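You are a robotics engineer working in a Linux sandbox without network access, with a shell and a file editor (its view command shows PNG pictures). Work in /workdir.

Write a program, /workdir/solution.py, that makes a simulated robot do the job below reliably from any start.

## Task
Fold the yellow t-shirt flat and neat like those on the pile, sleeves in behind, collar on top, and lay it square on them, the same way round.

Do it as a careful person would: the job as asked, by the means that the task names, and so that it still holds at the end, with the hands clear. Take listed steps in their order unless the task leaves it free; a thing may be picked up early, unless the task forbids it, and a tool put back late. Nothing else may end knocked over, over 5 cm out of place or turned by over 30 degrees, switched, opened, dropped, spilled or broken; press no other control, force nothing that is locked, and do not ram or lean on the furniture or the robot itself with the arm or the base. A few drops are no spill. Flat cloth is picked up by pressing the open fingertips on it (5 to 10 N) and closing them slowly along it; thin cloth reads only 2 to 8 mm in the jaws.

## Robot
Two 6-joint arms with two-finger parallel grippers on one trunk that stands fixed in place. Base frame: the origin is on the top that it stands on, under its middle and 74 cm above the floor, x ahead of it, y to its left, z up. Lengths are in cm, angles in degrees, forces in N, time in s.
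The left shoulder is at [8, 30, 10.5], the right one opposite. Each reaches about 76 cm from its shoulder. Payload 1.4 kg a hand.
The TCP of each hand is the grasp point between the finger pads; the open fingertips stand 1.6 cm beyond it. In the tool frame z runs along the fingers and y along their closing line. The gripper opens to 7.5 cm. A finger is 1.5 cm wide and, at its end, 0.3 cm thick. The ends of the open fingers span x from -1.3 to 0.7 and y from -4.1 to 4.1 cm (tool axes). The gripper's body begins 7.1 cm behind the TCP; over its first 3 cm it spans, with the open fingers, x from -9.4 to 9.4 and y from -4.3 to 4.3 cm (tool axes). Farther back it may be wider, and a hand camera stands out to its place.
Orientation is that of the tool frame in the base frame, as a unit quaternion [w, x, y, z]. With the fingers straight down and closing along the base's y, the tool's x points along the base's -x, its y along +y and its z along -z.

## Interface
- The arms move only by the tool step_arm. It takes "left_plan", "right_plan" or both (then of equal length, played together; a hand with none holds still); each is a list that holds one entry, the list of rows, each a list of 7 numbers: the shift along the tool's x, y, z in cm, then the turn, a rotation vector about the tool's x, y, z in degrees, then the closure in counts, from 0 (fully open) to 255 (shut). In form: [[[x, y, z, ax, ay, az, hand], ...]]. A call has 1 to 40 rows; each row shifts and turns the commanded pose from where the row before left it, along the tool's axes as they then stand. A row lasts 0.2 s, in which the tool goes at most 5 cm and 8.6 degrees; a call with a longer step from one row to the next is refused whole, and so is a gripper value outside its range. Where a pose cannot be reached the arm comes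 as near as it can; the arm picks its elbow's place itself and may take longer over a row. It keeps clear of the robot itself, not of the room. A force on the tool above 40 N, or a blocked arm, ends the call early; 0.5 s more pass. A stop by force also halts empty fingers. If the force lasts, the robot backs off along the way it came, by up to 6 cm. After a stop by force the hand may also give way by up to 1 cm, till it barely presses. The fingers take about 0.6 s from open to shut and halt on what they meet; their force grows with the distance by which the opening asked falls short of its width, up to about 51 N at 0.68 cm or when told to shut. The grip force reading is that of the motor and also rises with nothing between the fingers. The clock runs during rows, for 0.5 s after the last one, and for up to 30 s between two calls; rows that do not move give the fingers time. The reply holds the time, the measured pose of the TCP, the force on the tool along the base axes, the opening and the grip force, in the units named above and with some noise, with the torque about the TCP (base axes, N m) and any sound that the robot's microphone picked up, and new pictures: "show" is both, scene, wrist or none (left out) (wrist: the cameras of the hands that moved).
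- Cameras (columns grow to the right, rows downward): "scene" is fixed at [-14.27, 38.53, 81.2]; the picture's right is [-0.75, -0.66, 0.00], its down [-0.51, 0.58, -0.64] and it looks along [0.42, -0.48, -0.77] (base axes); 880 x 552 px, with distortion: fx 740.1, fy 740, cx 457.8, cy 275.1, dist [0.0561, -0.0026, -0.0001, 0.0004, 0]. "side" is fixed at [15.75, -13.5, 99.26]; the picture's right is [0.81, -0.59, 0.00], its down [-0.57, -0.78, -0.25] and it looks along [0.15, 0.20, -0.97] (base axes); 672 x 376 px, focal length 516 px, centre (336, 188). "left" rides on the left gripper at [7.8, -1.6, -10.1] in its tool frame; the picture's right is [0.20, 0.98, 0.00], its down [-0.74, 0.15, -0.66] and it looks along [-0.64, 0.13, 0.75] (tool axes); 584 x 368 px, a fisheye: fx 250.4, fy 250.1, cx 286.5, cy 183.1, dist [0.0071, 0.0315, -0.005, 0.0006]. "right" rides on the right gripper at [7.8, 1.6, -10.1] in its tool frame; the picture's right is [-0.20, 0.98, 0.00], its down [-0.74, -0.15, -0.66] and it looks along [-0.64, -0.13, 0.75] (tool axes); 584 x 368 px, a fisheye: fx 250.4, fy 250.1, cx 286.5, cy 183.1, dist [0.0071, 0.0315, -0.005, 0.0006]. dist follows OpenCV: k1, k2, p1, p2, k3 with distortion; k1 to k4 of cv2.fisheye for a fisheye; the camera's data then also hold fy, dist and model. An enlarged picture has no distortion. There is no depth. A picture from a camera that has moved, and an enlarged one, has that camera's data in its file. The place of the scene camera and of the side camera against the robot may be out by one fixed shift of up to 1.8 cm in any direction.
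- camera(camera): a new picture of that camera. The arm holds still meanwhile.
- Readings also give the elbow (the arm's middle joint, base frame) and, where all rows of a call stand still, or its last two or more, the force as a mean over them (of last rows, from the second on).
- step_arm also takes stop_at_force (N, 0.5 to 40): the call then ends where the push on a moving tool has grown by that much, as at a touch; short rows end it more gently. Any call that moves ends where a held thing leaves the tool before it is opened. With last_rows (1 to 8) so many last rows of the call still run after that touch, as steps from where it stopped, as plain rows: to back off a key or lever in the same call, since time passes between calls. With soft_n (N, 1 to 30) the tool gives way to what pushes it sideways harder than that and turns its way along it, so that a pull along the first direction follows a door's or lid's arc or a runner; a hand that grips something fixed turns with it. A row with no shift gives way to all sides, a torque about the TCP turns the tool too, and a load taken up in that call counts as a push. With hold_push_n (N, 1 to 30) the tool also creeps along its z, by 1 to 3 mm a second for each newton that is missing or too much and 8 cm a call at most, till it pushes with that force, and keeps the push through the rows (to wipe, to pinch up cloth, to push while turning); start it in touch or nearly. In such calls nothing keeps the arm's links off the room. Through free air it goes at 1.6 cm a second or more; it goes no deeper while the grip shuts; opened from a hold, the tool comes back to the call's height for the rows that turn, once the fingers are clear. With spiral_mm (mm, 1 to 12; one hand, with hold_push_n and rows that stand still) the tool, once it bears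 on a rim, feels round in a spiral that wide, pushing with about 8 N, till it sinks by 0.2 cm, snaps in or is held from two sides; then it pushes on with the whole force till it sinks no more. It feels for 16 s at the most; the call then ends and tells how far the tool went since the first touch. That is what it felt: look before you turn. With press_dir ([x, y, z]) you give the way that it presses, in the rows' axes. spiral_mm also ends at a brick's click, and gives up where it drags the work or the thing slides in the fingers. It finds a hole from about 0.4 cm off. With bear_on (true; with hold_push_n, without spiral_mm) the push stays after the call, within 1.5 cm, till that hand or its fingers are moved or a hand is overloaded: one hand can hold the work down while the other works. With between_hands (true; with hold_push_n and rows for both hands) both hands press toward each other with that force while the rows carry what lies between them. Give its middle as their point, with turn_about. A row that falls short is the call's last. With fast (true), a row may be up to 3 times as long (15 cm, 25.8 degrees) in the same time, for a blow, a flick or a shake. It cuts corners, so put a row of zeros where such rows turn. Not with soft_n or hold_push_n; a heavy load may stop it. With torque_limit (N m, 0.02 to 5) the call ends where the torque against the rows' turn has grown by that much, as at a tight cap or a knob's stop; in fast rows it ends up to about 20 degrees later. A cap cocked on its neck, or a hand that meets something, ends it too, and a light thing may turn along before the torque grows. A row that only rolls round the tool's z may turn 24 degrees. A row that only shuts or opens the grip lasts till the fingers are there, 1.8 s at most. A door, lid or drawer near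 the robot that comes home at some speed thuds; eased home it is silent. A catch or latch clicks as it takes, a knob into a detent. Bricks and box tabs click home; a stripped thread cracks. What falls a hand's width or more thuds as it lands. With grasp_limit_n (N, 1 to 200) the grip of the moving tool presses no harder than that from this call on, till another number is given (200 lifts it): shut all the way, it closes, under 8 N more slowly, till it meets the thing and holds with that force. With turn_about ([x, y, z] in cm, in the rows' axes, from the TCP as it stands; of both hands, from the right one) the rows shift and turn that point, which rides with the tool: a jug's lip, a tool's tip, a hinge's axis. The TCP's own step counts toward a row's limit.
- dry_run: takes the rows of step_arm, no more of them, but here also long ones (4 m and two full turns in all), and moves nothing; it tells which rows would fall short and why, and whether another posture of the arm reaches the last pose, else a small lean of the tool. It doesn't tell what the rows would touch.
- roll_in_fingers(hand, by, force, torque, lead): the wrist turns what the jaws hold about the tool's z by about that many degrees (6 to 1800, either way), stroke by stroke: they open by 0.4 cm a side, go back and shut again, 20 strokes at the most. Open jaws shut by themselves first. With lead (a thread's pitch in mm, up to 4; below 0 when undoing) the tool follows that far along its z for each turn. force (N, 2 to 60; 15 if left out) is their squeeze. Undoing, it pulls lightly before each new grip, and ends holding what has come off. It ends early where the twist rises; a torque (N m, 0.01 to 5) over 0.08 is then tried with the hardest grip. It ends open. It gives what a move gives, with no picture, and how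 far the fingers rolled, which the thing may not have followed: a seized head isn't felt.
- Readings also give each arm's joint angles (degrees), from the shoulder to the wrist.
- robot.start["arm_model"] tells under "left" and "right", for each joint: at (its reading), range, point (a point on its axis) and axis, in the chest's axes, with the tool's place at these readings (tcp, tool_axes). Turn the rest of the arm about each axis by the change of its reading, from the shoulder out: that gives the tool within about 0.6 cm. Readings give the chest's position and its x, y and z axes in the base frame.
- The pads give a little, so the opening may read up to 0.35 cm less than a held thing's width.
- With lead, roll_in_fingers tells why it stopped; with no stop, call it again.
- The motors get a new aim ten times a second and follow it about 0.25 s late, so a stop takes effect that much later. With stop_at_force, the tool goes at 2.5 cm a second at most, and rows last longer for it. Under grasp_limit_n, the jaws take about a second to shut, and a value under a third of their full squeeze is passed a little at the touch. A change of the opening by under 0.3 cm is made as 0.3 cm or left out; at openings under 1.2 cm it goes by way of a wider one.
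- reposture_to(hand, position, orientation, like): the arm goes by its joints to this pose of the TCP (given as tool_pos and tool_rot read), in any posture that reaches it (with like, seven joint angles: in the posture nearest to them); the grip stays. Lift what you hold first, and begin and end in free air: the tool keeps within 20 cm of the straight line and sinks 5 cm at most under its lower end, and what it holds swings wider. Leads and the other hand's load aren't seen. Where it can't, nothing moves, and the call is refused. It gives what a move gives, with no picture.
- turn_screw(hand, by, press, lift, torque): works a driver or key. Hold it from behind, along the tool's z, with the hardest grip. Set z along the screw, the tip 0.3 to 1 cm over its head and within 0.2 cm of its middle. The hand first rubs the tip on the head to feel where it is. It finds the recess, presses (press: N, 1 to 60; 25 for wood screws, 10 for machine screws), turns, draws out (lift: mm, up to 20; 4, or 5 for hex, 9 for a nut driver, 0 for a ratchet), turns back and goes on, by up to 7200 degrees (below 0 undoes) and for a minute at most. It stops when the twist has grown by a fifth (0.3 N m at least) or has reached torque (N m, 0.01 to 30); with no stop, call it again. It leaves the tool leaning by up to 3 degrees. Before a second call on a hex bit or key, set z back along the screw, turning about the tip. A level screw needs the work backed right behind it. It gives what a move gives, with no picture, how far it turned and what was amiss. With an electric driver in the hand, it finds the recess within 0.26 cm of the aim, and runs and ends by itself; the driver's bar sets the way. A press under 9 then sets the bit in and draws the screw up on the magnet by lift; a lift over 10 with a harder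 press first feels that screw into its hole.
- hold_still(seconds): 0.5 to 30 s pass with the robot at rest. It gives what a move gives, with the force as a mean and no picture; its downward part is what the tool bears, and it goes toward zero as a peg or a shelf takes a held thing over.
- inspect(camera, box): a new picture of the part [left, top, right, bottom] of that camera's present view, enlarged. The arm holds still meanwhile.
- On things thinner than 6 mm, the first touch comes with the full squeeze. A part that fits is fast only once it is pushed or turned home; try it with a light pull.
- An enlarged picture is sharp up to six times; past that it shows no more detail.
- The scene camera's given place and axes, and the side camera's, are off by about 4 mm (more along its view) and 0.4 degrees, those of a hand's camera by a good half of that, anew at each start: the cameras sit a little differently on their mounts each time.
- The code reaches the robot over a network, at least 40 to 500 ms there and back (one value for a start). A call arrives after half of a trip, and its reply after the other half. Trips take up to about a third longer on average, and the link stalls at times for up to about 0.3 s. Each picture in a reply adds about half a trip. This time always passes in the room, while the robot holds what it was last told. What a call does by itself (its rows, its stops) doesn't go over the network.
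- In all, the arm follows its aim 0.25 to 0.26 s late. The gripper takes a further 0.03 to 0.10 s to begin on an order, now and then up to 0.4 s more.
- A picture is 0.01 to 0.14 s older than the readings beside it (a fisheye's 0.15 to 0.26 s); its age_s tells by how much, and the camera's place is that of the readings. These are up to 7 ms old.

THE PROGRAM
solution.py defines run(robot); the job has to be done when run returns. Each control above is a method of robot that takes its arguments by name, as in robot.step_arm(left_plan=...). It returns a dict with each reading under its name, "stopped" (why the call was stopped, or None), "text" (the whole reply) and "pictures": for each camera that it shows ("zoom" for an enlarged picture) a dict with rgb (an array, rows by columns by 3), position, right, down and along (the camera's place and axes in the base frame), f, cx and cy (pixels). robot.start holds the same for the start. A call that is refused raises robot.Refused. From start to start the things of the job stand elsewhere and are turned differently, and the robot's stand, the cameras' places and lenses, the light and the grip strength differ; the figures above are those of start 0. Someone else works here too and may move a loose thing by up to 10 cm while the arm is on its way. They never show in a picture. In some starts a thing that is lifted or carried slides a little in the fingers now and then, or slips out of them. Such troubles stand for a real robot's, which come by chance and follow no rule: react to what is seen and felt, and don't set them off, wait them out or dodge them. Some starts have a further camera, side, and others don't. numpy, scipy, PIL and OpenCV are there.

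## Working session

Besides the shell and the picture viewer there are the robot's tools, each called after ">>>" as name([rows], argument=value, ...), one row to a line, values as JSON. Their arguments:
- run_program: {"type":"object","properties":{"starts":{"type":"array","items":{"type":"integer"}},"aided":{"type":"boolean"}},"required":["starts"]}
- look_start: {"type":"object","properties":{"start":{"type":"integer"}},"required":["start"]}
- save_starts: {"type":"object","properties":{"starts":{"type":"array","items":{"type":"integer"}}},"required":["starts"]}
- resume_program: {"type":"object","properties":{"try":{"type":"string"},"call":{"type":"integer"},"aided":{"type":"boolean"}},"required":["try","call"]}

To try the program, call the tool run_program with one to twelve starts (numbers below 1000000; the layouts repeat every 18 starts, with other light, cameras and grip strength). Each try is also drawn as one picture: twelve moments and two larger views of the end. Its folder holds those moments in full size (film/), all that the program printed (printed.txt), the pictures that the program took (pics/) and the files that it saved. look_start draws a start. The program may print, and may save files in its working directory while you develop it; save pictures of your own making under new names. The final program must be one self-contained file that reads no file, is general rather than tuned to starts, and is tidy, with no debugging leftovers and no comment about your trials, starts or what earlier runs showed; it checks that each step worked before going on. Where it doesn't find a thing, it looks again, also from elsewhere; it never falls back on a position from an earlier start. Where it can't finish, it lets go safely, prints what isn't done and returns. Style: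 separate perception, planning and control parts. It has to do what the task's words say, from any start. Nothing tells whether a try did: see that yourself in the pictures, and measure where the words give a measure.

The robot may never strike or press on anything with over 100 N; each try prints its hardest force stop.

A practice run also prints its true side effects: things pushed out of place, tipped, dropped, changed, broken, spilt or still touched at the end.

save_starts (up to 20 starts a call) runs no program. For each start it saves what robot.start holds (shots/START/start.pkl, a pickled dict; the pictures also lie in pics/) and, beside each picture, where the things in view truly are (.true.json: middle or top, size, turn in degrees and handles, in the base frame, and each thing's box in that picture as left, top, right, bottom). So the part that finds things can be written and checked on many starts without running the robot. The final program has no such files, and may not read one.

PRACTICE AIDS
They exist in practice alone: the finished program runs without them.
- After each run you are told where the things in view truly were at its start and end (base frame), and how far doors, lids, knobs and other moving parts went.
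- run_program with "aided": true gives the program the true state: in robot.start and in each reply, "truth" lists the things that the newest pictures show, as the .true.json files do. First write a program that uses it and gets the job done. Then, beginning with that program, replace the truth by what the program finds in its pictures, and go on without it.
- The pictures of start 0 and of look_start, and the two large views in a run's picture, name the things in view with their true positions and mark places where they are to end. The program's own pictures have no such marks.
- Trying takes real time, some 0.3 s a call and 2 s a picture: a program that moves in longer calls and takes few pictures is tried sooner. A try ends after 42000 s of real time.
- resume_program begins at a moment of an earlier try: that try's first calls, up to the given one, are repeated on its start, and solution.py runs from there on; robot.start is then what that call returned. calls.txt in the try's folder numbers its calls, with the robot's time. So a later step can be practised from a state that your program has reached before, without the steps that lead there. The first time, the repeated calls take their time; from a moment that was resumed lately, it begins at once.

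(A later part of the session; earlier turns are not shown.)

```bash
cd /workdir && cat src/b_percept.py
```

```text
# ======================================================================================
# Perception
# ======================================================================================

CELL = 0.25
GRID_ORIGIN = np.array([-20.0, -85.0])
GRID = GRID_ORIGIN + CELL * np.moveaxis(np.indices((340, 680)), 0, -1)
TABLE_TINT = 0.78, 1.21


def sampled(image, pixels):
    pixels = np.asarray(pixels, np.float32)
    rows = pixels.reshape(-1, pixels.shape[-2], 2)
    return cv2.remap(image, rows[..., 0], rows[..., 1], cv2.INTER_LINEAR).reshape(pixels.shape[:-1] + image.shape[2:])


def on_grid(layer, points):
    """Values of a plan-view layer at points of the table plane."""
    cells = np.clip(np.rint((np.asarray(points)[..., :2] - GRID_ORIGIN) / CELL).astype(int), 0, np.array(layer.shape[:2]) - 1)
    return layer[cells[..., 0], cells[..., 1]]


def grown(mask, by):
    """The mask widened by so many cm, or narrowed if that is negative."""
    disc = cv2.getStructuringElement(cv2.MORPH_ELLIPSE, (2 * int(round(abs(by) / CELL)) + 1,) * 2)
    return (cv2.dilate if by > 0 else cv2.erode)(mask.astype(np.uint8), disc) > 0


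def largest_patch(mask):
    labels, count = ndimage.label(mask)
    return labels == 1 + np.argmax(np.bincount(labels.ravel())[1:]) if count else mask


def hull_of(mask):
    corners = cv2.convexHull(cv2.findNonZero(mask.astype(np.uint8)))
    return cv2.fillConvexPoly(np.zeros(mask.shape, np.uint8), corners, 1) > 0


def depth_of(mask):
    """For each cell, how far it lies inside the mask."""
    return CELL * cv2.distanceTransform(mask.astype(np.uint8), cv2.DIST_L2, 5)


def area_of(mask):
    return np.count_nonzero(mask) * CELL ** 2


def balanced(rgb):
    """The picture without its colour cast, judged by the blue table."""
    r, g, b = (rgb[::4, ::4].reshape(-1, 3).astype(np.float32) + 4).T
    table = (r > 0.64 * g) & (r < 0.95 * g) & (b > g) & (b < 1.5 * g) & (b > 1.2 * r) & (g > 45) & (b < 250)
    if table.sum() < 200:
        return rgb
    gain = [TABLE_TINT[0] / np.median(r[table] / g[table]), 1, TABLE_TINT[1] / np.median(b[table] / g[table])]
    return np.clip(rgb * np.float32(gain / np.max(gain)), 0, 255).astype(np.uint8)


class Colours:
    """Colour classes of a picture, from ratios that do not depend on its brightness."""

    def __init__(self, rgb):
        r, g, b = np.moveaxis(cv2.GaussianBlur(rgb.astype(np.float32), (0, 0), 0.7) + 4, -1, 0)
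        self.value = np.maximum(np.maximum(r, g), b)
        self.yellow = (b < 0.58 * g) & (g > 0.62 * r) & (g < 1.06 * r) & (r > 35)
        self.warm = (b < 0.85 * g) & (g > 0.55 * r) & (g < 1.1 * r) & (r > 30)
        self.orange = (g < 0.58 * r) & (b < 0.5 * r) & (r > 60)
        self.teal = (r < 0.65 * g) & (b < 1.14 * g) & (b > 0.72 * g) & (g > 30)
        self.blue = (b > 1.08 * g) & (g > 1.08 * r) & (b > 1.27 * r) & (b > 35)
        self.pale = (b > 0.78 * g) & (r > 0.85 * b) & (g > 0.8 * r)


def camera_shift(view):
    """How far a fixed camera truly stands from its given place, judged by the dark plates under the arms."""
    points, normals = [], []
    for side in (1, -1):
        for x in np.arange(PLATE_X[0] + 0.6, PLATE_X[1] - 0.5, 0.4):
            points += [(x, side * PLATE_Y[0]), (x, side * PLATE_Y[1])]
            normals += [(0, -side), (0, side)]
        for y in np.r_[PLATE_Y[0] + np.arange(0.6, 7, 0.6), PLATE_Y[1] - np.arange(0.6, 7, 0.6)]:
            points += [(PLATE_X[0], side * y), (PLATE_X[1], side * y)]
            normals += [(-1, 0), (1, 0)]
    points, normals = at_height(points, 0.2), at_height(normals, 0.0)
    rgb = view.rgb.astype(np.float32)
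    blue = cv2.GaussianBlur(np.maximum(rgb[..., 2] - rgb[..., 0], 0), (0, 0), 0.7)
    dark = cv2.GaussianBlur((rgb.max(-1) < 110).astype(np.float32), (0, 0), 0.7)
    best = np.zeros(3)
    for span, step, gap in ((3.0, 0.5, 0.5), (0.6, 0.15, 0.25)):
        axis = np.arange(-span, span + 1e-6, step)
        shifts = best + grid_of(axis, axis, axis)
        inner = view.project(points - gap * normals - shifts[:, None])
        outer = view.project(points + gap * normals - shifts[:, None])
        score = (np.maximum(sampled(blue, outer) - sampled(blue, inner), 0) * sampled(dark, inner)).sum(1)
        best = shifts[np.argmax(score / max(score.max(), 1) - 0.004 * (shifts ** 2).sum(1))]
    return best


def unblocked(view, balls):
    """Picture mask that is 1 where none of the balls (x, y, z, radius) or the stand is in the way."""
    mask = view.clear.copy()
    stand = [(x - POLE_LEAN * z, y, z, 0.8 * radius) for x, y, top, radius in POSTS for z in np.arange(0, top + 1, 2.0)]
    for *centre, radius in [*balls, *stand]:
        depth = (centre - view.pos) @ view.axes[2]
        if depth > 1:
            pixel = view.project(centre)
            cv2.circle(mask, (int(pixel[0]), int(pixel[1])), int((radius + 0.7) * view.focal[0] / depth), 0, -1)
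    return mask


class PlanView:
    """The table from straight above, put together from several pictures; earlier ones take precedence."""

    def __init__(self, views, balls, z=0.4):
        self.rgb = np.zeros(GRID.shape[:2] + (3,), np.uint8)
        self.seen = np.zeros(GRID.shape[:2], bool)
        self.z = z
        for view in views:
            self.add(view, balls)

    def add(self, view, balls):
        pixels = view.project(at_height(GRID, self.z))
        new = (sampled(unblocked(view, balls), pixels) > 0.99) & ~self.seen
        self.rgb[new] = sampled(balanced(view.rgb), pixels)[new]
        self.seen |= new


def find_table(plan):
    """Front edge (x), right edge and left edge (y) of the blue top, as far as it is seen."""
    top = grown(grown(Colours(plan.rgb).blue & plan.seen, -1.5), 1.5)
    top &= largest_patch(grown(top, 12))
    edges = []
    for axis, way in ((0, 1), (1, -1), (1, 1)):
        ends = np.where(top, way * GRID[..., axis], -np.inf).max(axis)
        edges.append(way * np.sort(ends)[-int(8 / CELL)])
    return edges


@dataclass
class Outline:
    """The shirt from above: its region, its rim (anticlockwise, in steps of RIM_STEP, at height z) and its print."""
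    mask: np.ndarray
    rim: np.ndarray
    normals: np.ndarray
    sure: np.ndarray
    printed: np.ndarray
    z: float

    def corners(self, reach=3.0):
        """Indices of the rim's outward corners, with the angle and the inward direction along the whole rim."""
        count = int(reach / RIM_STEP)
        back, ahead = np.roll(self.rim, count, 0) - self.rim, np.roll(self.rim, -count, 0) - self.rim
        angle = (angle_of(back) - angle_of(ahead)) % 360
        sharpest = angle == ndimage.minimum_filter1d(angle, 2 * count - 1, mode="wrap")
        return np.flatnonzero(sharpest & (angle < 155) & self.sure), angle, heading(angle_of(ahead) + angle / 2)


RIM_STEP = 0.5


def outline_of(mask, seen, ink, z):
    contour = max(cv2.findContours(mask.astype(np.uint8), cv2.RETR_EXTERNAL, cv2.CHAIN_APPROX_NONE)[0], key=len)
    rim = ndimage.gaussian_filter1d(GRID_ORIGIN + CELL * contour[:, 0, ::-1], 1.2, axis=0, mode="wrap")
    rim = resampled(np.r_[rim, rim[:1]], RIM_STEP)
    normals = turned(unit(np.roll(rim, -2, 0) - np.roll(rim, 2, 0)), -90)
    return Outline(mask, rim, normals, on_grid(grown(seen, -0.75), rim), ink & grown(mask, -1.0), z)


def find_shirt(plan, table, folded=False):
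    """The outline of the yellow shirt on the table (a mask), or None. A folded one is taken to run straight where it is hidden."""
    colours = Colours(plan.rgb)
    core = grown(grown(colours.yellow & plan.seen & table, -0.25), 0.25)
    core &= largest_patch(grown(core, 1.5))
    if area_of(core) < 60:
        return None
    core = ndimage.binary_propagation(core, mask=colours.yellow & plan.seen & grown(table, 4))
    filled = ndimage.binary_fill_holes(core | (grown(core, 0.25) & colours.warm & table))
    bright = colours.value > 0.75 * np.median(colours.value[core])
    ink = (colours.pale & bright | colours.orange) & plan.seen & grown(grown(filled, 4), -4)
    ink = grown(grown(ink, -0.25), 0.25) & grown(table, -0.5)
    mask = largest_patch(ndimage.binary_fill_holes(grown(grown(filled | ink, 0.25), -0.25)))
    if folded:
        mask |= hull_of(mask) & ~plan.seen
    return outline_of(mask, plan.seen, ink | colours.blue, plan.z)


@dataclass
class Frame:
    """A shirt's own axes on the table: from the middle of its collar end, x runs down its length."""
    origin: np.ndarray
    angle: float

    def place(self, points):
        return self.origin + turned(points, self.angle)

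    def local(self, points):
        return turned(np.asarray(points)[..., :2] - self.origin, -self.angle)


@dataclass
class Match(Frame):
    """A placing of the flat pattern on an outline; fit tells for each pattern point how well it lies on the rim."""
    fit: np.ndarray
    score: float


def likely_placings(pattern, rim, normals, count=70):
    """Origins and angles of the pattern that many pairs of like-turned rim and pattern points vote for."""
    turn = angle_of(normals)[:, None] - angle_of(pattern.normals)
    corner = rim.min(0) - 35
    size = (rim.max(0) + 36 - corner).astype(int)
    found = []
    for angle in range(0, 360, 4):
        i, j = np.nonzero(np.abs(wrapped(turn - angle)) < 12)
        cells = np.rint(rim[i] - turned(pattern.points[j] - pattern.middle, angle) - corner).astype(int)
        weight = 1 / np.sqrt(np.bincount(pattern.edge))[pattern.edge[j]]
        votes = np.bincount(cells[:, 0] * size[1] + cells[:, 1], weight, size.prod()).reshape(size)
        votes = cv2.GaussianBlur(votes.astype(np.float32), (0, 0), 0.8)
        peaks = np.argwhere((votes == cv2.dilate(votes, np.ones((5, 5)))) & (votes > 0.75 * votes.max()))
        found += [(votes[tuple(p)], *(corner + p - turned(pattern.middle, angle)), angle) for p in peaks]
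    found = np.array(sorted(found, reverse=True)[:count])
    return found[:, 1:3], found[:, 3]


def settle(points, normals, outline, origins, angles):
    """Shifts and turns each placing of a shape till it lies best on the rim. Returns origins, angles and the fit of each point."""
    rim = outline.rim[outline.sure]
    tree = cKDTree(np.c_[rim, 3 * outline.normals[outline.sure]])
    for slack in (1.5, 1.2, 0.9, 0.7, 0.7, 0.7):
        arms, facing = turned(points, angles[:, None]), turned(normals, angles[:, None])
        gap, nearest = tree.query(np.concatenate([origins[:, None] + arms, 3 * facing], -1), distance_upper_bound=3)
        fit = np.exp(-0.5 * (gap / slack) ** 2)
        miss = ((rim[nearest % len(rim)] - origins[:, None] - arms) * facing).sum(-1)
        slope = np.concatenate([facing, (turned(arms, 90) * facing).sum(-1, keepdims=True)], -1)
        step = np.linalg.solve(np.einsum("kn,kni,knj->kij", fit, slope, slope) + np.diag([1, 1, 100]),
                               np.einsum("kn,kni->ki", fit * miss, slope)[..., None])[..., 0]
        origins, angles = origins + step[:, :2], angles + np.degrees(step[:, 2])
    return origins, angles, np.minimum(1.25 * fit, 1)


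def match_pattern(pattern, outline, print_bonus=3.0):
    """The distinct ways in which part of the pattern fits the outline, best first."""
    placings = likely_placings(pattern, outline.rim[outline.sure], outline.normals[outline.sure])
    cloth, ink = GRID[::6, ::6][outline.mask[::6, ::6]], GRID[outline.printed]
    matches = []
    for origin, angle, row in zip(*settle(pattern.points, pattern.normals, outline, *placings)):
        match = Match(origin, angle, row, 0.0)
        edges = (np.sqrt(np.bincount(pattern.edge, row) + 1) - 1).sum()
        corners = (row[pattern.corners - 2] * row[pattern.corners + 1]).sum()
        match.score = 2 * edges + 2 * corners + 8 * (pattern.outside(match.local(cloth)) < 0.5).mean()
        if len(ink) > 50 and length(match.local(ink.mean(0)) - PRINT) < 5:
            match.score += print_bonus
        matches.append(match)
    distinct = []
    for match in sorted(matches, key=lambda m: -m.score):
        if all(abs(wrapped(match.angle - m.angle)) > 15 or length(match.origin - m.origin) > 6 for m in distinct):
            distinct.append(match)
    return distinct


def recognise(outline):
    """The match of the open pattern, if one is clearly the best; else None."""
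    best, *others = match_pattern(OPEN, outline)
    return best if best.score > max([25.5] + [match.score for match in others]) + 2.5 else None


def follow(frame, before, part, after, shift):
    """The frame of a part of the rim (a mask of its points) that should have moved by about this shift; None if it lies elsewhere."""
    origins, angles, fit = settle(frame.local(before.rim[part]), turned(before.normals[part], -frame.angle), after,
                                  frame.origin + np.outer([1.0, 0.5, 0.0], shift), np.full(3, frame.angle))
    best = np.argmax(fit.sum(1) - np.arange(3))
    return Frame(origins[best], angles[best]) if fit[best].sum() * RIM_STEP > 10 else None


def print_area(outline, frame):
    """How much of the print shows, where it belongs."""
    return area_of(outline.printed & (length(frame.local(GRID) - PRINT) < 9))


def local_shift(outline, frame, part, reach):
    """How far a part of the pattern (a mask of its points) has to be shifted, in the frame's axes, to lie on the rim."""
    axis = np.arange(-reach, reach + 0.01, 0.2)
    shifts = grid_of(axis, axis)
    tree = cKDTree(np.c_[frame.local(outline.rim), turned(outline.normals, -frame.angle)])
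    gaps = tree.query(np.c_[OPEN.points, OPEN.normals][part] + np.c_[shifts, 0 * shifts][:, None])[0]
    return shifts[np.argmin(np.minimum(gaps, 1.2).mean(1) + 0.01 * length(shifts))]


@dataclass
class Slab(Frame):
    """A folded shirt as a rectangle, with what spoils that shape."""
    length: float = FOLDED_LENGTH
    width: float = FOLDED_WIDTH
    taper: float = 0.0
    skew: float = 0.0
    overhang: float = 0.0
    fill: float = 1.0
    collar: float = 0.0

    def middle(self):
        return self.place([self.length / 2, 0])

    def moved(self, middle, angle):
        return replace(self, origin=middle - self.length / 2 * heading(angle), angle=angle)

    def distance(self, other):
        """About how far the corners of another slab lie from where they would if it lay square on this one."""
        return length(other.middle() - self.middle()) + 0.2 * abs(wrapped(other.angle - self.angle))

    def flaw(self, wanted_length):
        """Its worst fault, as a multiple of what is allowed."""
        faults = [self.length - wanted_length, self.width - FOLDED_WIDTH, self.taper, self.skew, self.overhang, 1 - self.fill, self.collar]
        return (np.abs(faults) / [1.8, 2.0, 2.8, 2.8, 1.5, 0.11, 1.8]).max()

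    def outside(self, points):
        """How far points lie outside the rectangle; negative inside it."""
        size = np.array([self.length, self.width])
        return (abs(self.local(points) - [self.length / 2, 0]) - size / 2).max(-1)


def median_line(x, y):
    """Slope and offset of a line through points, unmoved by a few strays."""
    i, j = np.nonzero(x[:, None] - x > 3)
    slope = np.median((y[i] - y[j]) / (x[i] - x[j])) if len(i) else 0.0
    return slope, np.median(y - slope * x)


def folded_edge(outline, frame, side):
    """How far a shirt's folded side lies from its middle line at the collar and at the hem, and by how much it bulges."""
    (x, y), facing = (frame.local(outline.rim) * [1, side]).T, side * turned(outline.normals, -frame.angle)[:, 1]
    slope, offset = median_line(x[facing > 0.8], y[facing > 0.8])
    return offset + slope * np.array([0, SHIRT_LENGTH]), (y - slope * x - offset).max()


def fit_slab(outline, angle):
    """The rectangle of a folded shirt whose length runs from the collar roughly in this direction."""
    frame = Frame(GRID[outline.mask].mean(0), angle)
    for _ in range(3):
        (x, y), facing = frame.local(outline.rim).T, turned(outline.normals, -frame.angle)
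        sides = [(side * facing[:, 1] > 0.8) & (side * y > 0) for side in (1, -1)]
        (left_slope, left), (right_slope, right) = (median_line(x[side], y[side]) for side in sides)
        frame = Frame(frame.place([0, (left + right) / 2]), frame.angle + np.degrees((left_slope + right_slope) / 2))
    end = (facing[:, 0] > 0.8) & (x > 0)
    skew, far = median_line(y[end], x[end])
    near = np.sort(x)[2]
    slab = Slab(frame.place([near, 0]), frame.angle, far - near, left - right)
    slab.taper, slab.skew = (left_slope - right_slope) * slab.length, skew * slab.width
    slab.overhang = slab.outside(outline.rim).max()
    slab.fill = outline.mask[slab.outside(GRID) < 0].mean()
    slab.collar = local_shift(outline, slab, length(OPEN.points) < 7.5, 4.6)[1]
    return slab


def pile_outline(plan):
    """The outline of the teal shirt on top of the pile, or None."""
    colours = Colours(plan.rgb)
    teal = grown(grown(colours.teal & plan.seen, -0.25), 0.25)
    teal &= largest_patch(grown(grown(teal, -0.5), 3))
    if area_of(teal) < 40:
        return None
    ink = colours.pale & (colours.value > 1.1 * np.median(colours.value[teal])) | colours.orange
    outline = outline_of(hull_of(teal), plan.seen & ~colours.yellow & grown(teal, 3), ink, plan.z)
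    return outline if outline.sure.sum() > 20 else None


def find_pile(plan, angle=None):
    """The match of the folded pattern that agrees best with the pile's rim and print, and roughly with this angle; or None."""
    outline = pile_outline(plan)
    matches = match_pattern(FOLDED, outline, 12.0) if outline else []
    return next((match for match in matches if angle is None or abs(wrapped(match.angle - angle)) < 40), None)


def camera_error(view, pile):
    """The correction of a hand camera's pose with which the pile appears in its true shape and at its known place."""
    outline = pile_outline(PlanView([view], [], PILE_RIM_HEIGHT))
    pixels = view.project(at_height(outline.rim[outline.sure], outline.z))

    def misfit(change):
        return np.r_[FOLDED.outside(pile.local(view.corrected(change).on_plane(pixels, outline.z))), 0.08 * change]

    def slopes(change):
        return np.array([misfit(change + step) - misfit(change - step) for step in np.eye(6) / 4]).T * 2

    return optimize.least_squares(misfit, np.zeros(6), slopes, loss="soft_l1", f_scale=0.5, max_nfev=20).x


def moved_pile(plan, pile):
    """Where the pile now stands if it shows well outside its known place; else None."""
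    beside = pile.outside(GRID)
    stray = grown(Colours(plan.rgb).teal & plan.seen & (beside > 1.5) & (beside < 14), -0.5)
    return find_pile(plan, pile.angle) if area_of(stray) > 12 else None
```

```bash
cd /workdir && sed -n 1,330p src/c_plan.py
```

```text
# ======================================================================================
# Planning
# ======================================================================================

ARM_SPACE_X = (-19.0, 54.5)
PACKET_LENGTH = 22.0  # The shirt is folded to this length; it grows a little as it is turned over.
SCOOP_DEPTH = 6.5
MOST_TURN = 90.0


@dataclass(frozen=True)
class Aim:
    """A hand's goal: fingertip place, turn about the vertical, lean of the fingers toward x and y, and opening."""
    pos: np.ndarray
    yaw: float = 0.0
    lean: tuple = (0.0, 0.0)
    gap: float = 0.0

    @staticmethod
    def of(vector):
        return Aim(vector[:3], vector[3], tuple(vector[4:6]), vector[6])

    def vector(self):
        return np.r_[self.pos, self.yaw, self.lean, self.gap]

    def to(self, pos=None, **changes):
        return replace(self, pos=np.array(self.pos if pos is None else pos, float), **changes)

    def raised(self, by, **changes):
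        return self.to(self.pos + by * UP, **changes)

    def carried(self, pivot, place, turn):
        """The shut hand, moved along with a point of the table plane to a new place and turned about it."""
        return Aim(place + at_height(turned(self.pos[:2] - pivot, turn), 0.0), self.yaw + turn, tuple(turned(self.lean, turn)))


@dataclass(frozen=True)
class Leg:
    """A stretch of motion to these aims; with swing it goes round the arms' feet instead of straight."""
    aims: dict
    speed: float = 45.0
    seconds: float = 0.2
    swing: bool = False


@dataclass(frozen=True)
class Grasp:
    """A pinch on the cloth: its middle, the direction of the closing line, and the opening to begin with."""
    point: np.ndarray
    closing: float
    gap: float


def leaning(lean):
    lean = np.radians(lean)
    axis = np.stack([lean[..., 1], -lean[..., 0], 0 * lean[..., 0]], -1)
    return Rotation.from_rotvec(axis.reshape(-1, 3)).as_matrix().reshape(axis.shape + (3,))


def orientation(yaws, leans):
    return leaning(leans) @ Rotation.from_rotvec(yaws[:, None] * UP, degrees=True).as_matrix() @ FINGERS_DOWN


def orient(chain, aims, tilts=np.arange(0.0, 150.0, 1.5)):
    """Tool orientations for aim vectors, tilted outward as far as the arm's reach demands; the tilt is inf if none will do."""
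    rots = leaning(unit(aims[:, :2] - chain.foot)[:, None] * tilts[:, None]) @ orientation(aims[:, 3], aims[:, 4:6])[:, None]
    slack = chain.slack(aims[:, None, :3], rots)
    best, rows = np.argmax(np.minimum(slack, 4.0), axis=1), np.arange(len(aims))
    return rots[rows, best], np.where(slack[rows, best] > 1, tilts[best], np.inf)


def aim_at(chain, pos, rot, gap):
    """The aim with this fingertip place and tool orientation."""
    lean = unit(rot[:2, 2]) * np.degrees(np.arccos(np.clip(-rot[2, 2], -1, 1)))
    yaw = angle_of((leaning(lean).T @ rot @ FINGERS_DOWN)[:2, 0])
    return Aim(pos, chain.bearing(pos) + wrapped(yaw - chain.bearing(pos)), tuple(lean), gap)


def between(chain, start, end, shares, swing):
    """Aim vectors at these shares of the way, which runs straight or, with swing, round the arm's foot."""
    aims = start + shares[:, None] * (end - start)
    if swing:
        ends = np.array([start[:2], end[:2]])
        radius = np.interp(shares, (0, 1), length(ends - chain.foot))
        aims[:, :2] = chain.foot + radius[:, None] * heading(np.interp(shares, (0, 1), chain.bearing(ends)))
    return aims


def nearer_hand(place):
    return "left" if place[1] > 0 else "right"


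def off_the_foot(chain, place, radius):
    """The place, moved forward if need be to lie this far from the arm's foot."""
    least = chain.foot[0] + np.sqrt(max(radius ** 2 - (place[1] - chain.foot[1]) ** 2, 0))
    return np.array([max(place[0], least), place[1], place[2]])


class Site:
    """The table top, the part of it where the fingers can work, and the lane between its side edge and the pile."""

    def __init__(self, edges, pile=None):
        self.pile, (self.front, right, left) = pile, edges
        x, y = GRID[..., 0], GRID[..., 1]
        self.table = (x < self.front) & (y > right) & (y < left)
        self.taken = pile.outside(GRID) < 3.0 if pile else np.zeros_like(self.table)
        stand = (length(GRID[..., None, :] - POSTS[:, :2]) < POSTS[:, 3] + 6.5).any(-1)
        self.free = grown(self.table & ~stand & ~self.taken, -0.75)
        others = y[self.taken & (x > PLATE_X[1])]
        self.lane = np.max(np.r_[others[others < 0] + 3, right, -32]), np.min(np.r_[others[others > 0] - 3, left, 32])
        self.far = min(self.front, 48.0)
        self.centre = np.array([self.far - 16, self.middle(46)])

    def middle(self, span):
        """The y nearest to straight ahead at which something this wide fits into the lane."""
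        low, high = self.lane[0] + span / 2, self.lane[1] - span / 2
        return np.clip(0, low, high) if low < high else (low + high) / 2

    def has_room(self, packet):
        """Whether a packet can lie so, with at most its corners beyond the table's edge."""
        rim = packet.place(FOLDED.points * [packet.length / FOLDED_LENGTH, packet.width / FOLDED_WIDTH])
        return (self.pile.outside(rim).min() > 0.5 and rim[:, 0].max() < self.front + 4.5
                and (length(rim[:, None] - POSTS[:, :2]) > POSTS[:, 3] - 1.8).all() and packet.outside(POSTS).min() > 0)


class Postures:
    """Picks turns and leans of the hands that the arms can take without meeting the stand or each other."""

    def __init__(self, chains, site):
        self.chains, self.site = chains, site
        self.ease = dict.fromkeys(HANDS, 0.0)

    def _judge(self, hand, aims, tilts):
        """The cost of each aim vector (inf where it cannot be taken) and the arm's balls there."""
        chain = self.chains[hand]
        rots, tilt = orient(chain, aims, tilts)
        balls = chain.balls(aims[:, :3], rots)
        inside = (balls[..., 0] - chain.radii > ARM_SPACE_X[0]) & (balls[..., 0] + chain.radii < ARM_SPACE_X[1])
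        ground = 0.5 + (PILE_HEIGHT + 0.5) * on_grid(self.site.taken, np.nan_to_num(balls))
        inside[:, FINGER_BALLS:] &= (balls[..., 2] - chain.radii > ground)[:, FINGER_BALLS:]
        room, roll = chain.clearance(balls), abs(aims[:, 3] - chain.bearing(aims))
        cost = 0.3 * tilt + 6 * np.maximum(4 - room, 0) + 0.5 * np.maximum(roll - 95, 0)
        return np.where((room > 1.5) & (roll < 150) & inside.all(-1), cost, np.inf), balls

    def _gap(self, left, right):
        radii = self.chains["left"].radii
        return (length(left[..., :, None, :] - right[..., None, :, :]) - radii - radii[:, None]).min((-2, -1))

    def strains(self, hand, aims, exact=False):
        """The cost of each of these aims; with exact, no tilt for the sake of reach is allowed."""
        return self._judge(hand, np.array([aim.vector() for aim in aims]), np.arange(0.0, 1 if exact else 61, 3))[0]

    def strain(self, hand, aims, exact=False):
        return self.strains(hand, aims, exact).max()

    def facing(self, hand, place, yaw):
        """This yaw, give or take full turns, as the wrist takes it at that place."""
        bearing = self.chains[hand].bearing(place)
        return bearing + wrapped(yaw - bearing)

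    def pressing(self, hand, aim):
        """The aim, so far under the surface that the soft arm presses on it with a few newtons."""
        return aim.raised(self.ease[hand] - min(0.35 + (length(aim.pos[:2] - self.chains[hand].foot) / 35) ** 2, 2.0))

    def splayed(self, aims):
        """The cost and the aims of two hands, leant toward each other just so far that their bodies keep clear."""
        extra = grid_of(*2 * [np.arange(-12, 43, 6)])
        line = unit(aims["left"].pos - aims["right"].pos)[:2]
        cost, rows, balls = 0.2 * abs(extra).sum(1), {}, []
        for hand, lean in zip(HANDS, extra.T):
            rows[hand] = np.tile(aims[hand].vector(), (len(extra), 1))
            rows[hand][:, 4:6] -= SIDE[hand] * lean[:, None] * line
            strain, shape = self._judge(hand, rows[hand], np.arange(0.0, 50, 3))
            cost = cost + strain
            balls.append(shape)
        cost = np.where(self._gap(*balls) > 2.5, cost, np.inf)
        best = np.argmin(np.minimum(cost, 1e3 + abs(extra).sum(1)))
        return cost[best], {hand: Aim.of(rows[hand][best]) for hand in HANDS}

    def _ways(self, hand, start, end):
        """The best few ways by one stop between two aim vectors: their costs, stops, and the arm's balls along them."""
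        chain, shares, stops, detours = self.chains[hand], np.arange(1, 7) / 6, [], []
        for travelled, rolled, wider in itertools.product((0.5, 0.15, 0.85), (0.5, 0.0, 1.0), (0, 5, -5, 10, -10)):
            stop = between(chain, start, end, np.array([travelled]), True)[0]
            stop[:2] += wider * unit(stop[:2] - chain.foot)
            stop[2] = max(stop[2], min(max(start[2], end[2]), 13.0))
            stop[3:6] = start[3:6] + rolled * (end - start)[3:6]
            stops.append(stop)
            detours.append(abs(wider) + 10 * abs(travelled - 0.5) + 10 * abs(rolled - 0.5))
        aims = np.array([[between(chain, start, stop, shares, True), between(chain, stop, end, shares, True)] for stop in stops])
        strain, balls = self._judge(hand, aims.reshape(-1, len(start)), np.arange(0.0, 120, 6))
        cost = np.minimum(strain, 150).reshape(len(stops), -1).sum(1) / 3 + detours
        order = np.argsort(cost)[:14]
        return cost[order], np.array(stops)[order], balls.reshape(len(stops), -1, *balls.shape[1:])[order]

    def route(self, starts, ends):
        """Two legs through free air from the aims of both hands to the new aims of one or both."""
        costs, stops, balls = zip(*(self._ways(hand, starts[hand].vector(), ends.get(hand, starts[hand]).vector()) for hand in HANDS))
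        crowding = np.nan_to_num(np.maximum(2.5 - self._gap(balls[0][:, None], balls[1]), 0)).sum(-1)
        picks = np.unravel_index(np.argmin(costs[0][:, None] + costs[1] + 20 * crowding), crowding.shape)
        middle = {hand: Aim.of(rows[i]) for hand, rows, i in zip(HANDS, stops, picks) if hand in ends}
        return [Leg(middle, 60, swing=True), Leg(ends, 60, swing=True)]

    def _shortlist(self, hand, aims, cost, tilts):
        strain, balls = self._judge(hand, aims, tilts)
        cost = cost + strain
        order = np.argsort(cost)[:min(150, np.isfinite(cost).sum())]
        return aims[order], cost[order], balls[order]

    def _cheapest(self, options, room=2.2):
        """The total cost and the aims of the best options that keep clear of each other; (inf, None) if there are none."""
        if any(len(cost) == 0 for _, cost, _ in options.values()):
            return np.inf, None
        picks = dict.fromkeys(options, 0)
        if len(options) == 2:
            (_, left_cost, left), (_, right_cost, right) = (options[hand] for hand in HANDS)
            best = np.inf
            for i in range(len(left)):
                if left_cost[i] + right_cost[0] >= best:
                    break
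                clear = np.flatnonzero(self._gap(left[i], right) > room)
                if len(clear) and left_cost[i] + right_cost[clear[0]] < best:
                    best, picks = left_cost[i] + right_cost[clear[0]], {"left": i, "right": clear[0]}
            if best == np.inf:
                return np.inf, None
        return (sum(options[hand][1][i] for hand, i in picks.items()),
                {hand: Aim.of(options[hand][0][i]) for hand, i in picks.items()})

    def for_pinch(self, grasps, turn=0.0, twist_cost=1.0):
        """Aims with both fingertips level on the table, leaving the wrists room to turn the cloth afterwards."""
        options = {}
        for hand, grasp in grasps.items():
            twist, lean = grid_of(np.arange(-180, 180, 10), np.arange(-45, 61, 7.5)).T
            yaw = self.facing(hand, grasp.point, grasp.closing - 90 + twist)
            aims = np.tile(Aim(at_height(grasp.point, 0.0), gap=grasp.gap).vector(), (len(yaw), 1))
            aims[:, 3], aims[:, 4:6] = yaw, heading(yaw) * lean[:, None]
            tips = [grasp.point + side * (grasp.gap / 2 + 0.3) * heading(yaw + 90) for side in (1, -1)]
            cost = twist_cost * abs(wrapped(twist, 180)) + 0.5 * abs(lean) + sum(60 * ~on_grid(self.site.table, tip) for tip in tips)
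            cost = np.where(on_grid(self.site.taken, tips).any(0), np.inf, cost)
            cost = cost + 0.1 * abs(yaw + turn + 20 * SIDE[hand])
            options[hand] = self._shortlist(hand, aims, cost, np.zeros(1))
        return self._cheapest(options, 5.0)

    def share(self, grasps):
        """Gives one or two grasps to the hands that take them best. Returns their aims, or None."""
        results = []
        for hands in (HANDS, HANDS[::-1]):
            given = dict(zip(hands, grasps))
            turn = wrapped(90 - angle_of(given["left"].point - given["right"].point)) if len(given) == 2 else 0.0
            cost, aims = self.for_pinch(given, turn) if abs(turn) < 115 else (np.inf, None)
            results.append((cost + 0.5 * abs(turn) - 0.3 * sum(SIDE[h] * g.point[1] for h, g in given.items()), aims))
        return min(results, key=lambda result: result[0])[1]

    def near(self, wishes):
        """The free aims nearest to these; a place too near the stand is moved forward."""
        for forward in range(0, 12, 2):
            options = {}
            for hand, wish in wishes.items():
                change = grid_of(np.arange(-135, 136, 15), *2 * [np.arange(-30, 31, 15)])
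                aims = np.tile(wish.vector(), (len(change), 1))
                aims[:, :3] = off_the_foot(self.chains[hand], wish.pos, 11.0 if wish.pos[2] < 5 else 14.0) + [forward, 0, 0]
                aims[:, 3:6] += change
                cost = abs(change[:, 0]) + 1.2 * length(change[:, 1:])
                options[hand] = self._shortlist(hand, aims, cost, np.arange(0.0, 150.0, 6.0))
            aims = self._cheapest(options)[1]
            if aims:
                return aims
        return wishes

    def abreast(self, span, spare, yaws, x, z):
        """Both hands at this x and z, so far apart across the table, and with so much to spare in the lane."""
        middle = self.site.middle(span + spare)
        return self.near({hand: Aim(np.array([x, middle + SIDE[hand] * span / 2, z]), yaws[hand]) for hand in HANDS})

    def lookout(self, cameras, slab):
        """The aim from which the nearer hand's camera (a view in the tool's frame) best shows this slab from above."""
        hand = nearer_hand(slab.middle())
        camera = cameras[hand]
        poses = grid_of(self.chains[hand].bearing(slab.middle()) + np.arange(-105, 106, 15), *2 * [np.arange(-45, 46, 15)])
        rots = orientation(poses[:, 0], poses[:, 1:])
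        offsets = grid_of(*2 * [np.arange(-12, 13, 4)])
        tips = at_height(slab.middle() + offsets[:, None], 39.0) - rots @ camera.pos
        rim = at_height(slab.place(FOLDED.middle + 1.4 * (FOLDED.points[::4] - FOLDED.middle)), PILE_HEIGHT + 1)
        shown = sampled(camera.clear, camera.project((rim - tips[..., None, :]) @ rots).reshape(len(offsets), -1, 2))
        cost = 150 * (1 - shown.reshape(tips.shape[:2] + (-1,)).mean(-1)) + length(offsets)[:, None]
        offset, pose = np.unravel_index(np.argsort(cost, axis=None)[:8000], cost.shape)
        aims = np.c_[tips[offset, pose], poses[pose], np.zeros(len(pose))]
        return self._cheapest({hand: self._shortlist(hand, aims, cost[offset, pose], np.zeros(1))})[1] or self.near({hand: Aim.of(aims[0])})

    def close_look(self, pile):
        """An aim low over the pile, where errors of the arm's readings shift its camera and its fingertips alike."""
        hand, place = nearer_hand(pile.middle()), pile.place([pile.length / 2, -4.0])
        yaw = self.facing(hand, place, pile.angle + 90)
        return self.near({hand: Aim(at_height(place, PILE_HEIGHT + 5), yaw, tuple(-10 * heading(yaw)))})


def edge_grasp(point, inward, depth):
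    """A pinch across the rim, with the inner finger this far on the cloth."""
    gap = min(depth + 2.0, FULL_GAP)
    return Grasp(point + (depth - gap / 2) * inward, angle_of(inward), gap)


def usable_corners(outline, site):
    index, angle, inward = outline.corners()
    index = index[on_grid(site.free, outline.rim[index] + 1.5 * inward[index])]
    return outline.rim[index], inward[index], angle[index]


def corner_grasps(outline, site, released, depth, rng):
    """Choices of one or two pinches on an unrecognised shirt, best first, given where the hands last let go of it.

    What hung lowest lies farthest from there, and is a true corner of the shirt."""
    points, inward, angle = usable_corners(outline, site)
    merit = rng.normal(0, 0.5, len(points)) - 0.04 * angle
    picks = []
    if len(points) and len(released) == 2:
        height = abs((points - released[0]) @ turned(unit(released[0] - released[1]), 90))
        apex = np.argmax(height + merit)
        ends = [np.argmax(merit - length(points - place)) for place in released]
        ends.sort(key=lambda i: rng.normal(0, 2) - length(points[i] - points[apex]))
        picks = [[apex, end] for end in ends if height[apex] > 9 and length(points[apex] - points[end]) > 22]
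        merit += height
    elif len(points) and len(released) == 1:
        far = np.argmax(length(points - released[0]) + merit)
        near = np.argmax(length(points - points[far]) + merit)
        picks = [[far, near]] if length(points[far] - points[near]) > 38 else []
        merit += length(points - released[0])
    else:
        merit += 0.3 * np.minimum(points[:, 0], 24)
```

```bash
cd /workdir && sed -n 331,640p src/c_plan.py
```

```text
        depth += 1.0
    choices = [[edge_grasp(points[i], inward[i], depth) for i in pick] for pick in picks + list(np.argsort(-merit)[:, None])]
    cells = GRID[grown(outline.mask, -1.5) & site.free]
    if len(cells):
        choices.append([Grasp(cells[np.argmin(length(cells - site.centre))], 90.0, FULL_GAP)])
    return choices


def fold_line(side):
    """The shoulder end and the hem end of a side fold, in the pattern."""
    return np.array([[3.3, side * 10.9], [SHIRT_LENGTH, side * 10.9]])


def open_fold_line(outline, match, site):
    """Both ends of a side fold's line on the table, if the shirt lies open around them; else None."""
    best, line = 0.0, None
    for side in (1, -1):
        landmarks = np.array([NECK, HEM]) * [1, side]
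        shifts = [local_shift(outline, match, length(OPEN.points - mark) < 8, 1.6) for mark in landmarks]
        ends = match.place(fold_line(side) + shifts)
        gaps, nearest = cKDTree(outline.rim).query(ends)
        ends = outline.rim[nearest]
        fits = [match.fit[length(OPEN.points - mark) < 8].mean() for mark in landmarks]
        merit = min(fits) + match.fit[side * OPEN.points[:, 1] > FOLDED_WIDTH / 2].mean()
        if min(fits) > 0.45 and gaps.max() < 1.0 and merit > 1.2 and ends[:, 0].mean() > best and on_grid(site.free, ends).all():
            best, line = ends[:, 0].mean(), ends
    return line


def line_grasps(ends):
    """Pinches that gather the cloth into a ridge along the line between two rim points."""
    along = unit(ends[1] - ends[0])
    return [Grasp(end + inset * along, angle_of(along) + 90, 4.2) for end, inset in zip(ends, (2.2, -1.6))]


def side_grasps(outline, match, site, depth):
    """Choices of pinches at the top and the bottom of one side of a recognised shirt, best first."""
    places, inward = match.place(OPEN.points), -turned(OPEN.normals, match.angle)
    seam = OPEN.points[:, 0] < SHIRT_LENGTH - 0.1
    lying = (ndimage.uniform_filter1d(match.fit, 3, mode="wrap") > 0.55) & seam & (abs(OPEN.points[:, 1]) > NECK[1])
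    points, inward, local = places[lying], inward[lying], OPEN.points[lying]
    doubt = np.zeros(len(points))
    tips, tip_inward, _ = usable_corners(outline, site)
    if len(tips):
        gap, nearest = OPEN.tree.query(match.local(tips))
        points, inward = np.r_[points, tips], np.r_[inward, tip_inward]
        local, doubt = np.r_[local, OPEN.points[nearest]], np.r_[doubt, np.where(gap < 5, gap, np.inf)]
    doubt += np.where(on_grid(site.free, points + inward), 0.4 * np.maximum(24 - points[:, 0], 0), np.inf)
    choices = []
    for side in (1, -1) if len(points) else ():
        wanted = np.array([fold_line(side)[0], [SHIRT_LENGTH - 1.5, side * HEM[1]]])
        cost = length(local - wanted[:, None]) + doubt
        top, bottom = cost.argmin(1)
        if cost[0, top] < 23 and cost[1, bottom] < 14:
            choices.append((cost[0, top] + cost[1, bottom], [edge_grasp(points[i], inward[i], depth) for i in (top, bottom)]))
    return [grasps for _, grasps in sorted(choices, key=lambda choice: choice[0])]


def shoulder_grasps(outline, match, site, depth):
    """Pinches on the rim nearest to where the far shoulder and hem corner belong, whether or not they lie flat."""
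    free = np.flatnonzero(on_grid(site.free, outline.rim - outline.normals) & outline.sure)
    wanted = match.place(np.array([(6.0, 16.0), HEM]) * [1, far_side(match)])
    picks = free[length(outline.rim[free] - wanted[:, None]).argmin(1)] if len(free) else []
    return [[edge_grasp(outline.rim[i], -outline.normals[i], depth) for i in picks]] if len(picks) else []


def far_side(frame):
    """The sign of y, in a shirt's frame, on the side away from the robot."""
    return 1 if wrapped(frame.angle) < 0 else -1


def plan_fetch(postures, outline, pile):
    """A pinch on a shirt that lies on or beside the pile, or None."""
    depth, beside = depth_of(outline.mask), pile.outside(GRID)
    cost = np.where((depth > 1) & (abs(beside) > 2) & postures.site.table, 0.1 * length(GRID - postures.site.centre) - np.minimum(depth, 5), np.inf)
    while cost.min() < np.inf:
        cell = np.unravel_index(np.argmin(cost), cost.shape)
        point = at_height(GRID[cell], (PILE_HEIGHT + 0.5) * (beside[cell] < 0))
        options = [(hand, Aim(point, postures.facing(hand, point, pile.angle + quarter), gap=6.0)) for hand in HANDS for quarter in (0, 90, 180, 270)
                   if (pile.outside(point[:2] + np.outer([3, -3], heading(pile.angle + quarter + 90))) * np.sign(beside[cell])).min() > 1]
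        strains = [postures.strain(hand, [aim], exact=True) for hand, aim in options]
        if min(strains, default=np.inf) < np.inf:
            return dict([options[np.argmin(strains)]])
        cost[length(GRID - point[:2]) < 4] = np.inf
    return None


def plan_shove(postures, outline, frame, goal, z):
    """A hand's aims before and after it slides the packet from one frame toward another by pressing on it; or None.

    The fingers press where the friction under the shirt has its line of action, so that the cloth keeps its shape."""
    cells = GRID[::4, ::4][outline.mask[::4, ::4]]
    middle = cells.mean(0)
    turn = np.clip(wrapped(goal.angle - frame.angle), -MOST_TURN, MOST_TURN)
    moved = Frame(goal.place(frame.local(middle)), turn)
    slip = unit(moved.place(cells - middle) - cells)
    pull, moment = slip.mean(0), (turned(cells - middle, 90) * slip).sum(1).mean()
    depth = depth_of(outline.mask)
    inner = GRID[depth > min(8.0, depth.max() - 0.5)]
    point = inner[np.argmin(length(inner - middle - turned(pull, -90) * moment / (pull @ pull + 0.1)))]
    start, end = at_height(point, z), at_height(moved.place(point - middle), z)
    options = [(hand, Aim(start, yaw, gap=FULL_GAP), Aim(end, yaw + 1.08 * turn, gap=FULL_GAP))
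               for hand in HANDS for yaw in postures.chains[hand].bearing(start) + np.arange(-105, 106, 15)]
    costs = [postures.strain(hand, aims, exact=True) + 0.3 * length(start[:2] - postures.chains[hand].foot)
             + 0.1 * abs(wrapped(aims[0].yaw - frame.angle, 180)) for hand, *aims in options]
    hand, *aims = options[np.argmin(costs)]
    return [{hand: aim} for aim in aims] if min(costs) < np.inf else None


def plan_slide(postures, frame, goal, lead):
    """Both hands' aims before and after they slide the shirt at full length from one frame to another; or None.

    They press so far from its middle line, on the side that goes ahead, since cloth can be pulled but not pushed."""
    middle = np.array([SHIRT_LENGTH / 2, 0])
    side = np.sign(frame.local(goal.place(middle))[1])
    for reach in (13.5, 11.5, 9.5):
        spots = {hand: middle + [-far_side(frame) * SIDE[hand] * reach, side * lead] for hand in HANDS}
        costs, aims = zip(*(postures.splayed({hand: Aim(at_height(where.place(spot), 0.6), wrapped(where.angle + 90, 180), gap=FULL_GAP)
                                              for hand, spot in spots.items()}) for where in (frame, goal)))
        if max(costs) < 15:
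            return aims
    return None


@dataclass
class Flip:
    """How both hands take an edge of the shirt and lay it over.

    ends are the hands' last places in the shirt's frame, way is their direction on the table,
    and still marks the part of the rim that stays lying."""
    aims: dict
    ends: dict
    way: np.ndarray
    height: float
    slant: float
    still: np.ndarray

    def drag(self):
        """How far the inner fingers draw the shirt along as they close."""
        return -0.42 * np.mean([aim.gap for aim in self.aims.values()]) * self.way

    def course(self, postures, frame):
        """The cost and the stops of the hands' arcs over a shirt that lies in this frame.

        In the last two they open and brush on over the edge, so that it lies down flat."""
        runs = {hand: frame.place(self.ends[hand]) - aim.pos[:2] for hand, aim in self.aims.items()}
        costs, stops = zip(*(postures.splayed({
            hand: Aim(at_height(aim.pos[:2] + share * runs[hand] + beyond * self.way, self.height + rise * min(length(runs[hand]), 21.0)),
                      aim.yaw, tuple(aim.lean - leant * self.slant * self.way), 2.5 * (beyond > 0)) for hand, aim in self.aims.items()})
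            for share, beyond, rise, leant in ((0.25, 0, 0.29, 0), (0.57, 0, 0.36, 0.2), (0.83, 0, 0.23, 0.6), (1, 0, 0, 1), (1, 1, 0.01, 0.8), (1, 6, 0, 0))))
        return sum(costs), stops


def near_side_flaw(outline, match):
    """The worst fault of the near side's fold, as a multiple of what is allowed."""
    (top, bottom), bulge = folded_edge(outline, match, -far_side(match))
    log("NOTE near", top.round(1), bottom.round(1), bulge.round(1))  # dev
    return max(abs(top - FOLDED_WIDTH / 2) / 1.6, abs(bottom - FOLDED_WIDTH / 2) / 2.0, abs(top - bottom) / 2.5, bulge / 1.3)


def far_side_flaw(match):
    """How much of the rim that should lie open is out of place, as a multiple of what is allowed."""
    return (1 - match.fit[far_side(match) * OPEN.points[:, 1] > -6].mean()) / 0.25


def place_for_side_flip(match, site):
    """Where the shirt has to lie for the fingers to find room on the table at its far sleeve; None if they do as it is."""
    side, limit = far_side(match), min(site.front, 50.0) - 1.3
    tip = np.array(SLEEVE_TIP) * [1, side]
    if match.place(tip)[0] < limit:
        return None
    angle = -side * 86.0
    return Frame(np.array([limit - 1.2 - turned(tip, angle)[0], site.middle(40) - 2 * side - turned(OPEN.middle, angle)[1]]), angle)


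def side_flip_grasps(outline, match):
    """Pinches across the tip of the far sleeve and the far side seam, at the hem."""
    side = far_side(match)
    inward, local = -side * heading(match.angle + 90), match.local(outline.rim) * [1, side]
    unfit = 50 * (outline.normals @ inward > -0.5)
    corner = local[np.argmax(local @ [0.6, 0.8])]
    tip, seam = (outline.rim[np.argmin(length(local - wanted) + unfit)] for wanted in ((SLEEVE_TIP[0], 30.0), corner - (2.0, 0.0)))
    return [Grasp(tip + 1.3 * inward, angle_of(inward), 4.6), edge_grasp(seam, inward, 3.0)]


def plan_side_flip(postures, outline, match):
    """The flip of the far side about a line that runs parallel to the near fold, or None."""
    side, aims = far_side(match), postures.share(side_flip_grasps(outline, match))
    if aims is None:
        return None
    ends, near = {}, folded_edge(outline, match, -side)[0]
    for hand, aim in aims.items():
        x, y = match.local(aim.pos) * [1, side]
        fold = FOLDED_WIDTH - np.interp(x, (0, SHIRT_LENGTH), near) + 0.5 * (near[0] - FOLDED_WIDTH / 2)
        ends[hand] = x, side * (2 * fold - y + aim.gap / 2)
    slant = np.clip(3 * (match.place(list(ends.values()))[:, 0].min() - 10), 0, 25)
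    return Flip(aims, ends, -side * heading(match.angle + 90), 1.6, slant, side * match.local(outline.rim)[:, 1] < 6)


def plan_hem_flip(postures, outline, strip):
    """The flip of a strip's hem onto its shoulders, or None where the two arms have no room for it."""
    side, way, depth = far_side(strip), -heading(strip.angle), 3.2
    across = {hand: -SIDE[hand] * (strip.width / 2 - 2.6) for hand in HANDS}
    grasps = {hand: edge_grasp(strip.place([strip.length + strip.skew * y / strip.width, y]), way, depth) for hand, y in across.items()}
    cost, aims = postures.splayed({hand: Aim(at_height(grasp.point, 0.0), wrapped(strip.angle + side * 90), gap=grasp.gap)
                                   for hand, grasp in grasps.items()})
    ends = {hand: (2 * PACKET_LENGTH - strip.length + depth + 1.8, y) for hand, y in across.items()}
    flip = Flip(aims, ends, way, 2.5, 0.0, strip.local(outline.rim)[:, 0] < 26)
    return flip if cost < 25 and flip.course(postures, Frame(strip.origin + flip.drag(), strip.angle))[0] < 135 else None


def place_for_hem_flip(postures, outline, strip):
    """Where the strip has to lie for that flip, or None."""
    sign = -far_side(strip)
    for dx, dy, turn in sorted(itertools.product((0, -2, 2), (0, -2, 2, 4, 6, 8), (0, -6, 8)), key=lambda d: length(np.array(d) * [1, 1, 0.3])):
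        goal = strip.moved([30 + dx, sign * (dy - 4)], sign * (110 + turn))
        if not postures.site.taken[goal.outside(GRID) < -1].any() and plan_hem_flip(postures, outline, goal):
            return goal
    return None


@dataclass
class Turnover:
    """How a hand takes the face-down packet beside the pile by its outer side and turns it over onto the pile like a page.

    way is the direction of that turn (the sign of y in the pile's frame) and roll tells which finger goes under the packet.
    The fingers point ahead by slant and toward its folded end by skew, and it lies by offset farther that way than the pile."""
    postures: Postures
    pile: Slab
    hand: str
    way: int
    roll: int
    slant: float
    skew: float
    offset: float

    def _aim(self, slab, x, y, z, slant, gap=0.0):
        """An aim at x along and y across from a slab's middle, with the fingers slanting ahead."""
        along, ahead = at_height(heading(slab.angle + np.array([0, 90 * self.way])), 0.0)
        (upright, forward), (square, aside) = heading(slant), heading(self.skew)
        fingers = aside * along + square * (forward * ahead - upright * UP)
        closing = self.roll * (upright * ahead + forward * UP)
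        return aim_at(self.postures.chains[self.hand], at_height(slab.middle(), z) + x * along + y * ahead,
                      np.stack([np.cross(closing, fingers), closing, fingers], -1), gap)

    def berth(self, packet):
        """Where the packet has to lie."""
        return packet.moved(self.pile.place([self.pile.length / 2 + self.offset, -self.way * ((self.pile.width + packet.width) / 2 + 1.6)]), self.pile.angle)

    def scoop(self, packet):
        """The aims with a fingertip on the table beside the packet, with that finger under it, and with the hand shut."""
        def aim(depth, z, gap):
            ahead, up = gap / 2 * heading(self.slant)
            x = (depth - SCOOP_DEPTH + 1.5) * np.tan(np.radians(self.skew))
            return self._aim(packet, x, depth + ahead - packet.width / 2, z + up, self.slant, gap)

        return [aim(-2.5, 0.0, FULL_GAP), aim(SCOOP_DEPTH, 0.0, FULL_GAP), aim(SCOOP_DEPTH, 2.0, 0.0)]

    def arc(self, packet, trim=(0.0, 0.0)):
        """The cost and the aims with which the hand stands the packet up, draws it along the pile's side, lays it over and draws off.

        The packet is to land by trim (in the pile's frame) from where it would otherwise."""
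        x, y = self.pile.local(self.scoop(packet)[-1].pos) * [1, self.way] - [self.pile.length / 2, 0]
        slide = self.pile.length / 2 + trim[0] - self.pile.local(packet.middle())[0]
        end, over = np.array([x + slide, packet.width / 2 - SCOOP_DEPTH + 1.0 + self.way * trim[1]]), np.clip(0.6 * slide, -3, 3)
        off = np.array([-np.tan(np.radians(self.skew)), 1.0])
        stops = [(x, y + 3, 6.0, 22), (x, y + 9, 9.8, 0), (x + slide / 2, -14.0, 10.1, 0), (end[0] + over, -13.0, 10.3, -5),
                 (end[0] + over / 2, -8.5, 10.8, -20), (end[0], -3.5, 9.8, -35), (*end - [0, 3], 7.5, -50), (*end, 5.8, -60),
                 (*end + 1.5 * off, 6.4, -60, 3.0), (*end + 9 * off, 6.6, -60, 3.0), (*end + 9 * off, 13.0, -30, 3.0)]
        changes, costs, aims = grid_of(np.arange(-20, 61, 5), np.arange(0, 5)), [], []
        for x, y, z, slant, *gap in stops:
            options = [self._aim(self.pile, x, y + ahead, z, slant + steeper, *gap) for steeper, ahead in changes]
            cost = self.postures.strains(self.hand, options, exact=z < 8) + abs(changes) @ [0.15, 3.0]
            costs.append(cost.min())
            aims.append(options[np.argmin(cost)])
        return np.mean(costs), aims

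    def cost(self, packet):
        berth = self.berth(packet)
        strain = self.postures.strain(self.hand, self.scoop(berth), exact=True) if self.postures.site.has_room(berth) else np.inf
        return 0.4 * strain + 45 - self.slant + 0.3 * abs(self.skew) + 4 * abs(self.offset)


def plan_turnover(postures, pile):
    """The best turnover of a packet of the pile's size, or None."""
    way = -int(np.sign(pile.local(postures.site.centre)[1]))
    plans = [Turnover(postures, pile, nearer_hand(pile.middle()), way, *choice)
             for choice in itertools.product((1, -1), (45, 40, 35, 30), range(-40, 41, 10), np.arange(-24, 25, 1.5))]
    costs = np.array([plan.cost(pile) for plan in plans])
    best = (plans[i] for i in np.argsort(costs)[:min(60, np.isfinite(costs).sum())])
    return next((plan for plan in best if plan.arc(plan.berth(pile))[0] < 15), None)


def next_berth(site, packet, goal):
    """The goal, if the packet can be slid straight there; else the nearest placing on the way to it."""
    turn = wrapped(goal.angle - packet.angle)

    def open_way(start, end):
        return all(site.has_room(packet.moved(start.middle() + share * (end.middle() - start.middle()), start.angle + share * wrapped(end.angle - start.angle)))
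                   for share in np.linspace(0.2, 1, 7))

    shifts = sorted(grid_of(*2 * [np.arange(-30, 31, 3)]), key=length)
    stops = (packet.moved(goal.middle() + shift, packet.angle + np.clip(turn, -MOST_TURN, MOST_TURN)) for shift in shifts if length(shift) >= min(abs(turn) // 30 * 3, 9))
    return next((stop for stop in stops if site.has_room(stop) and open_way(packet, stop)), goal)
```

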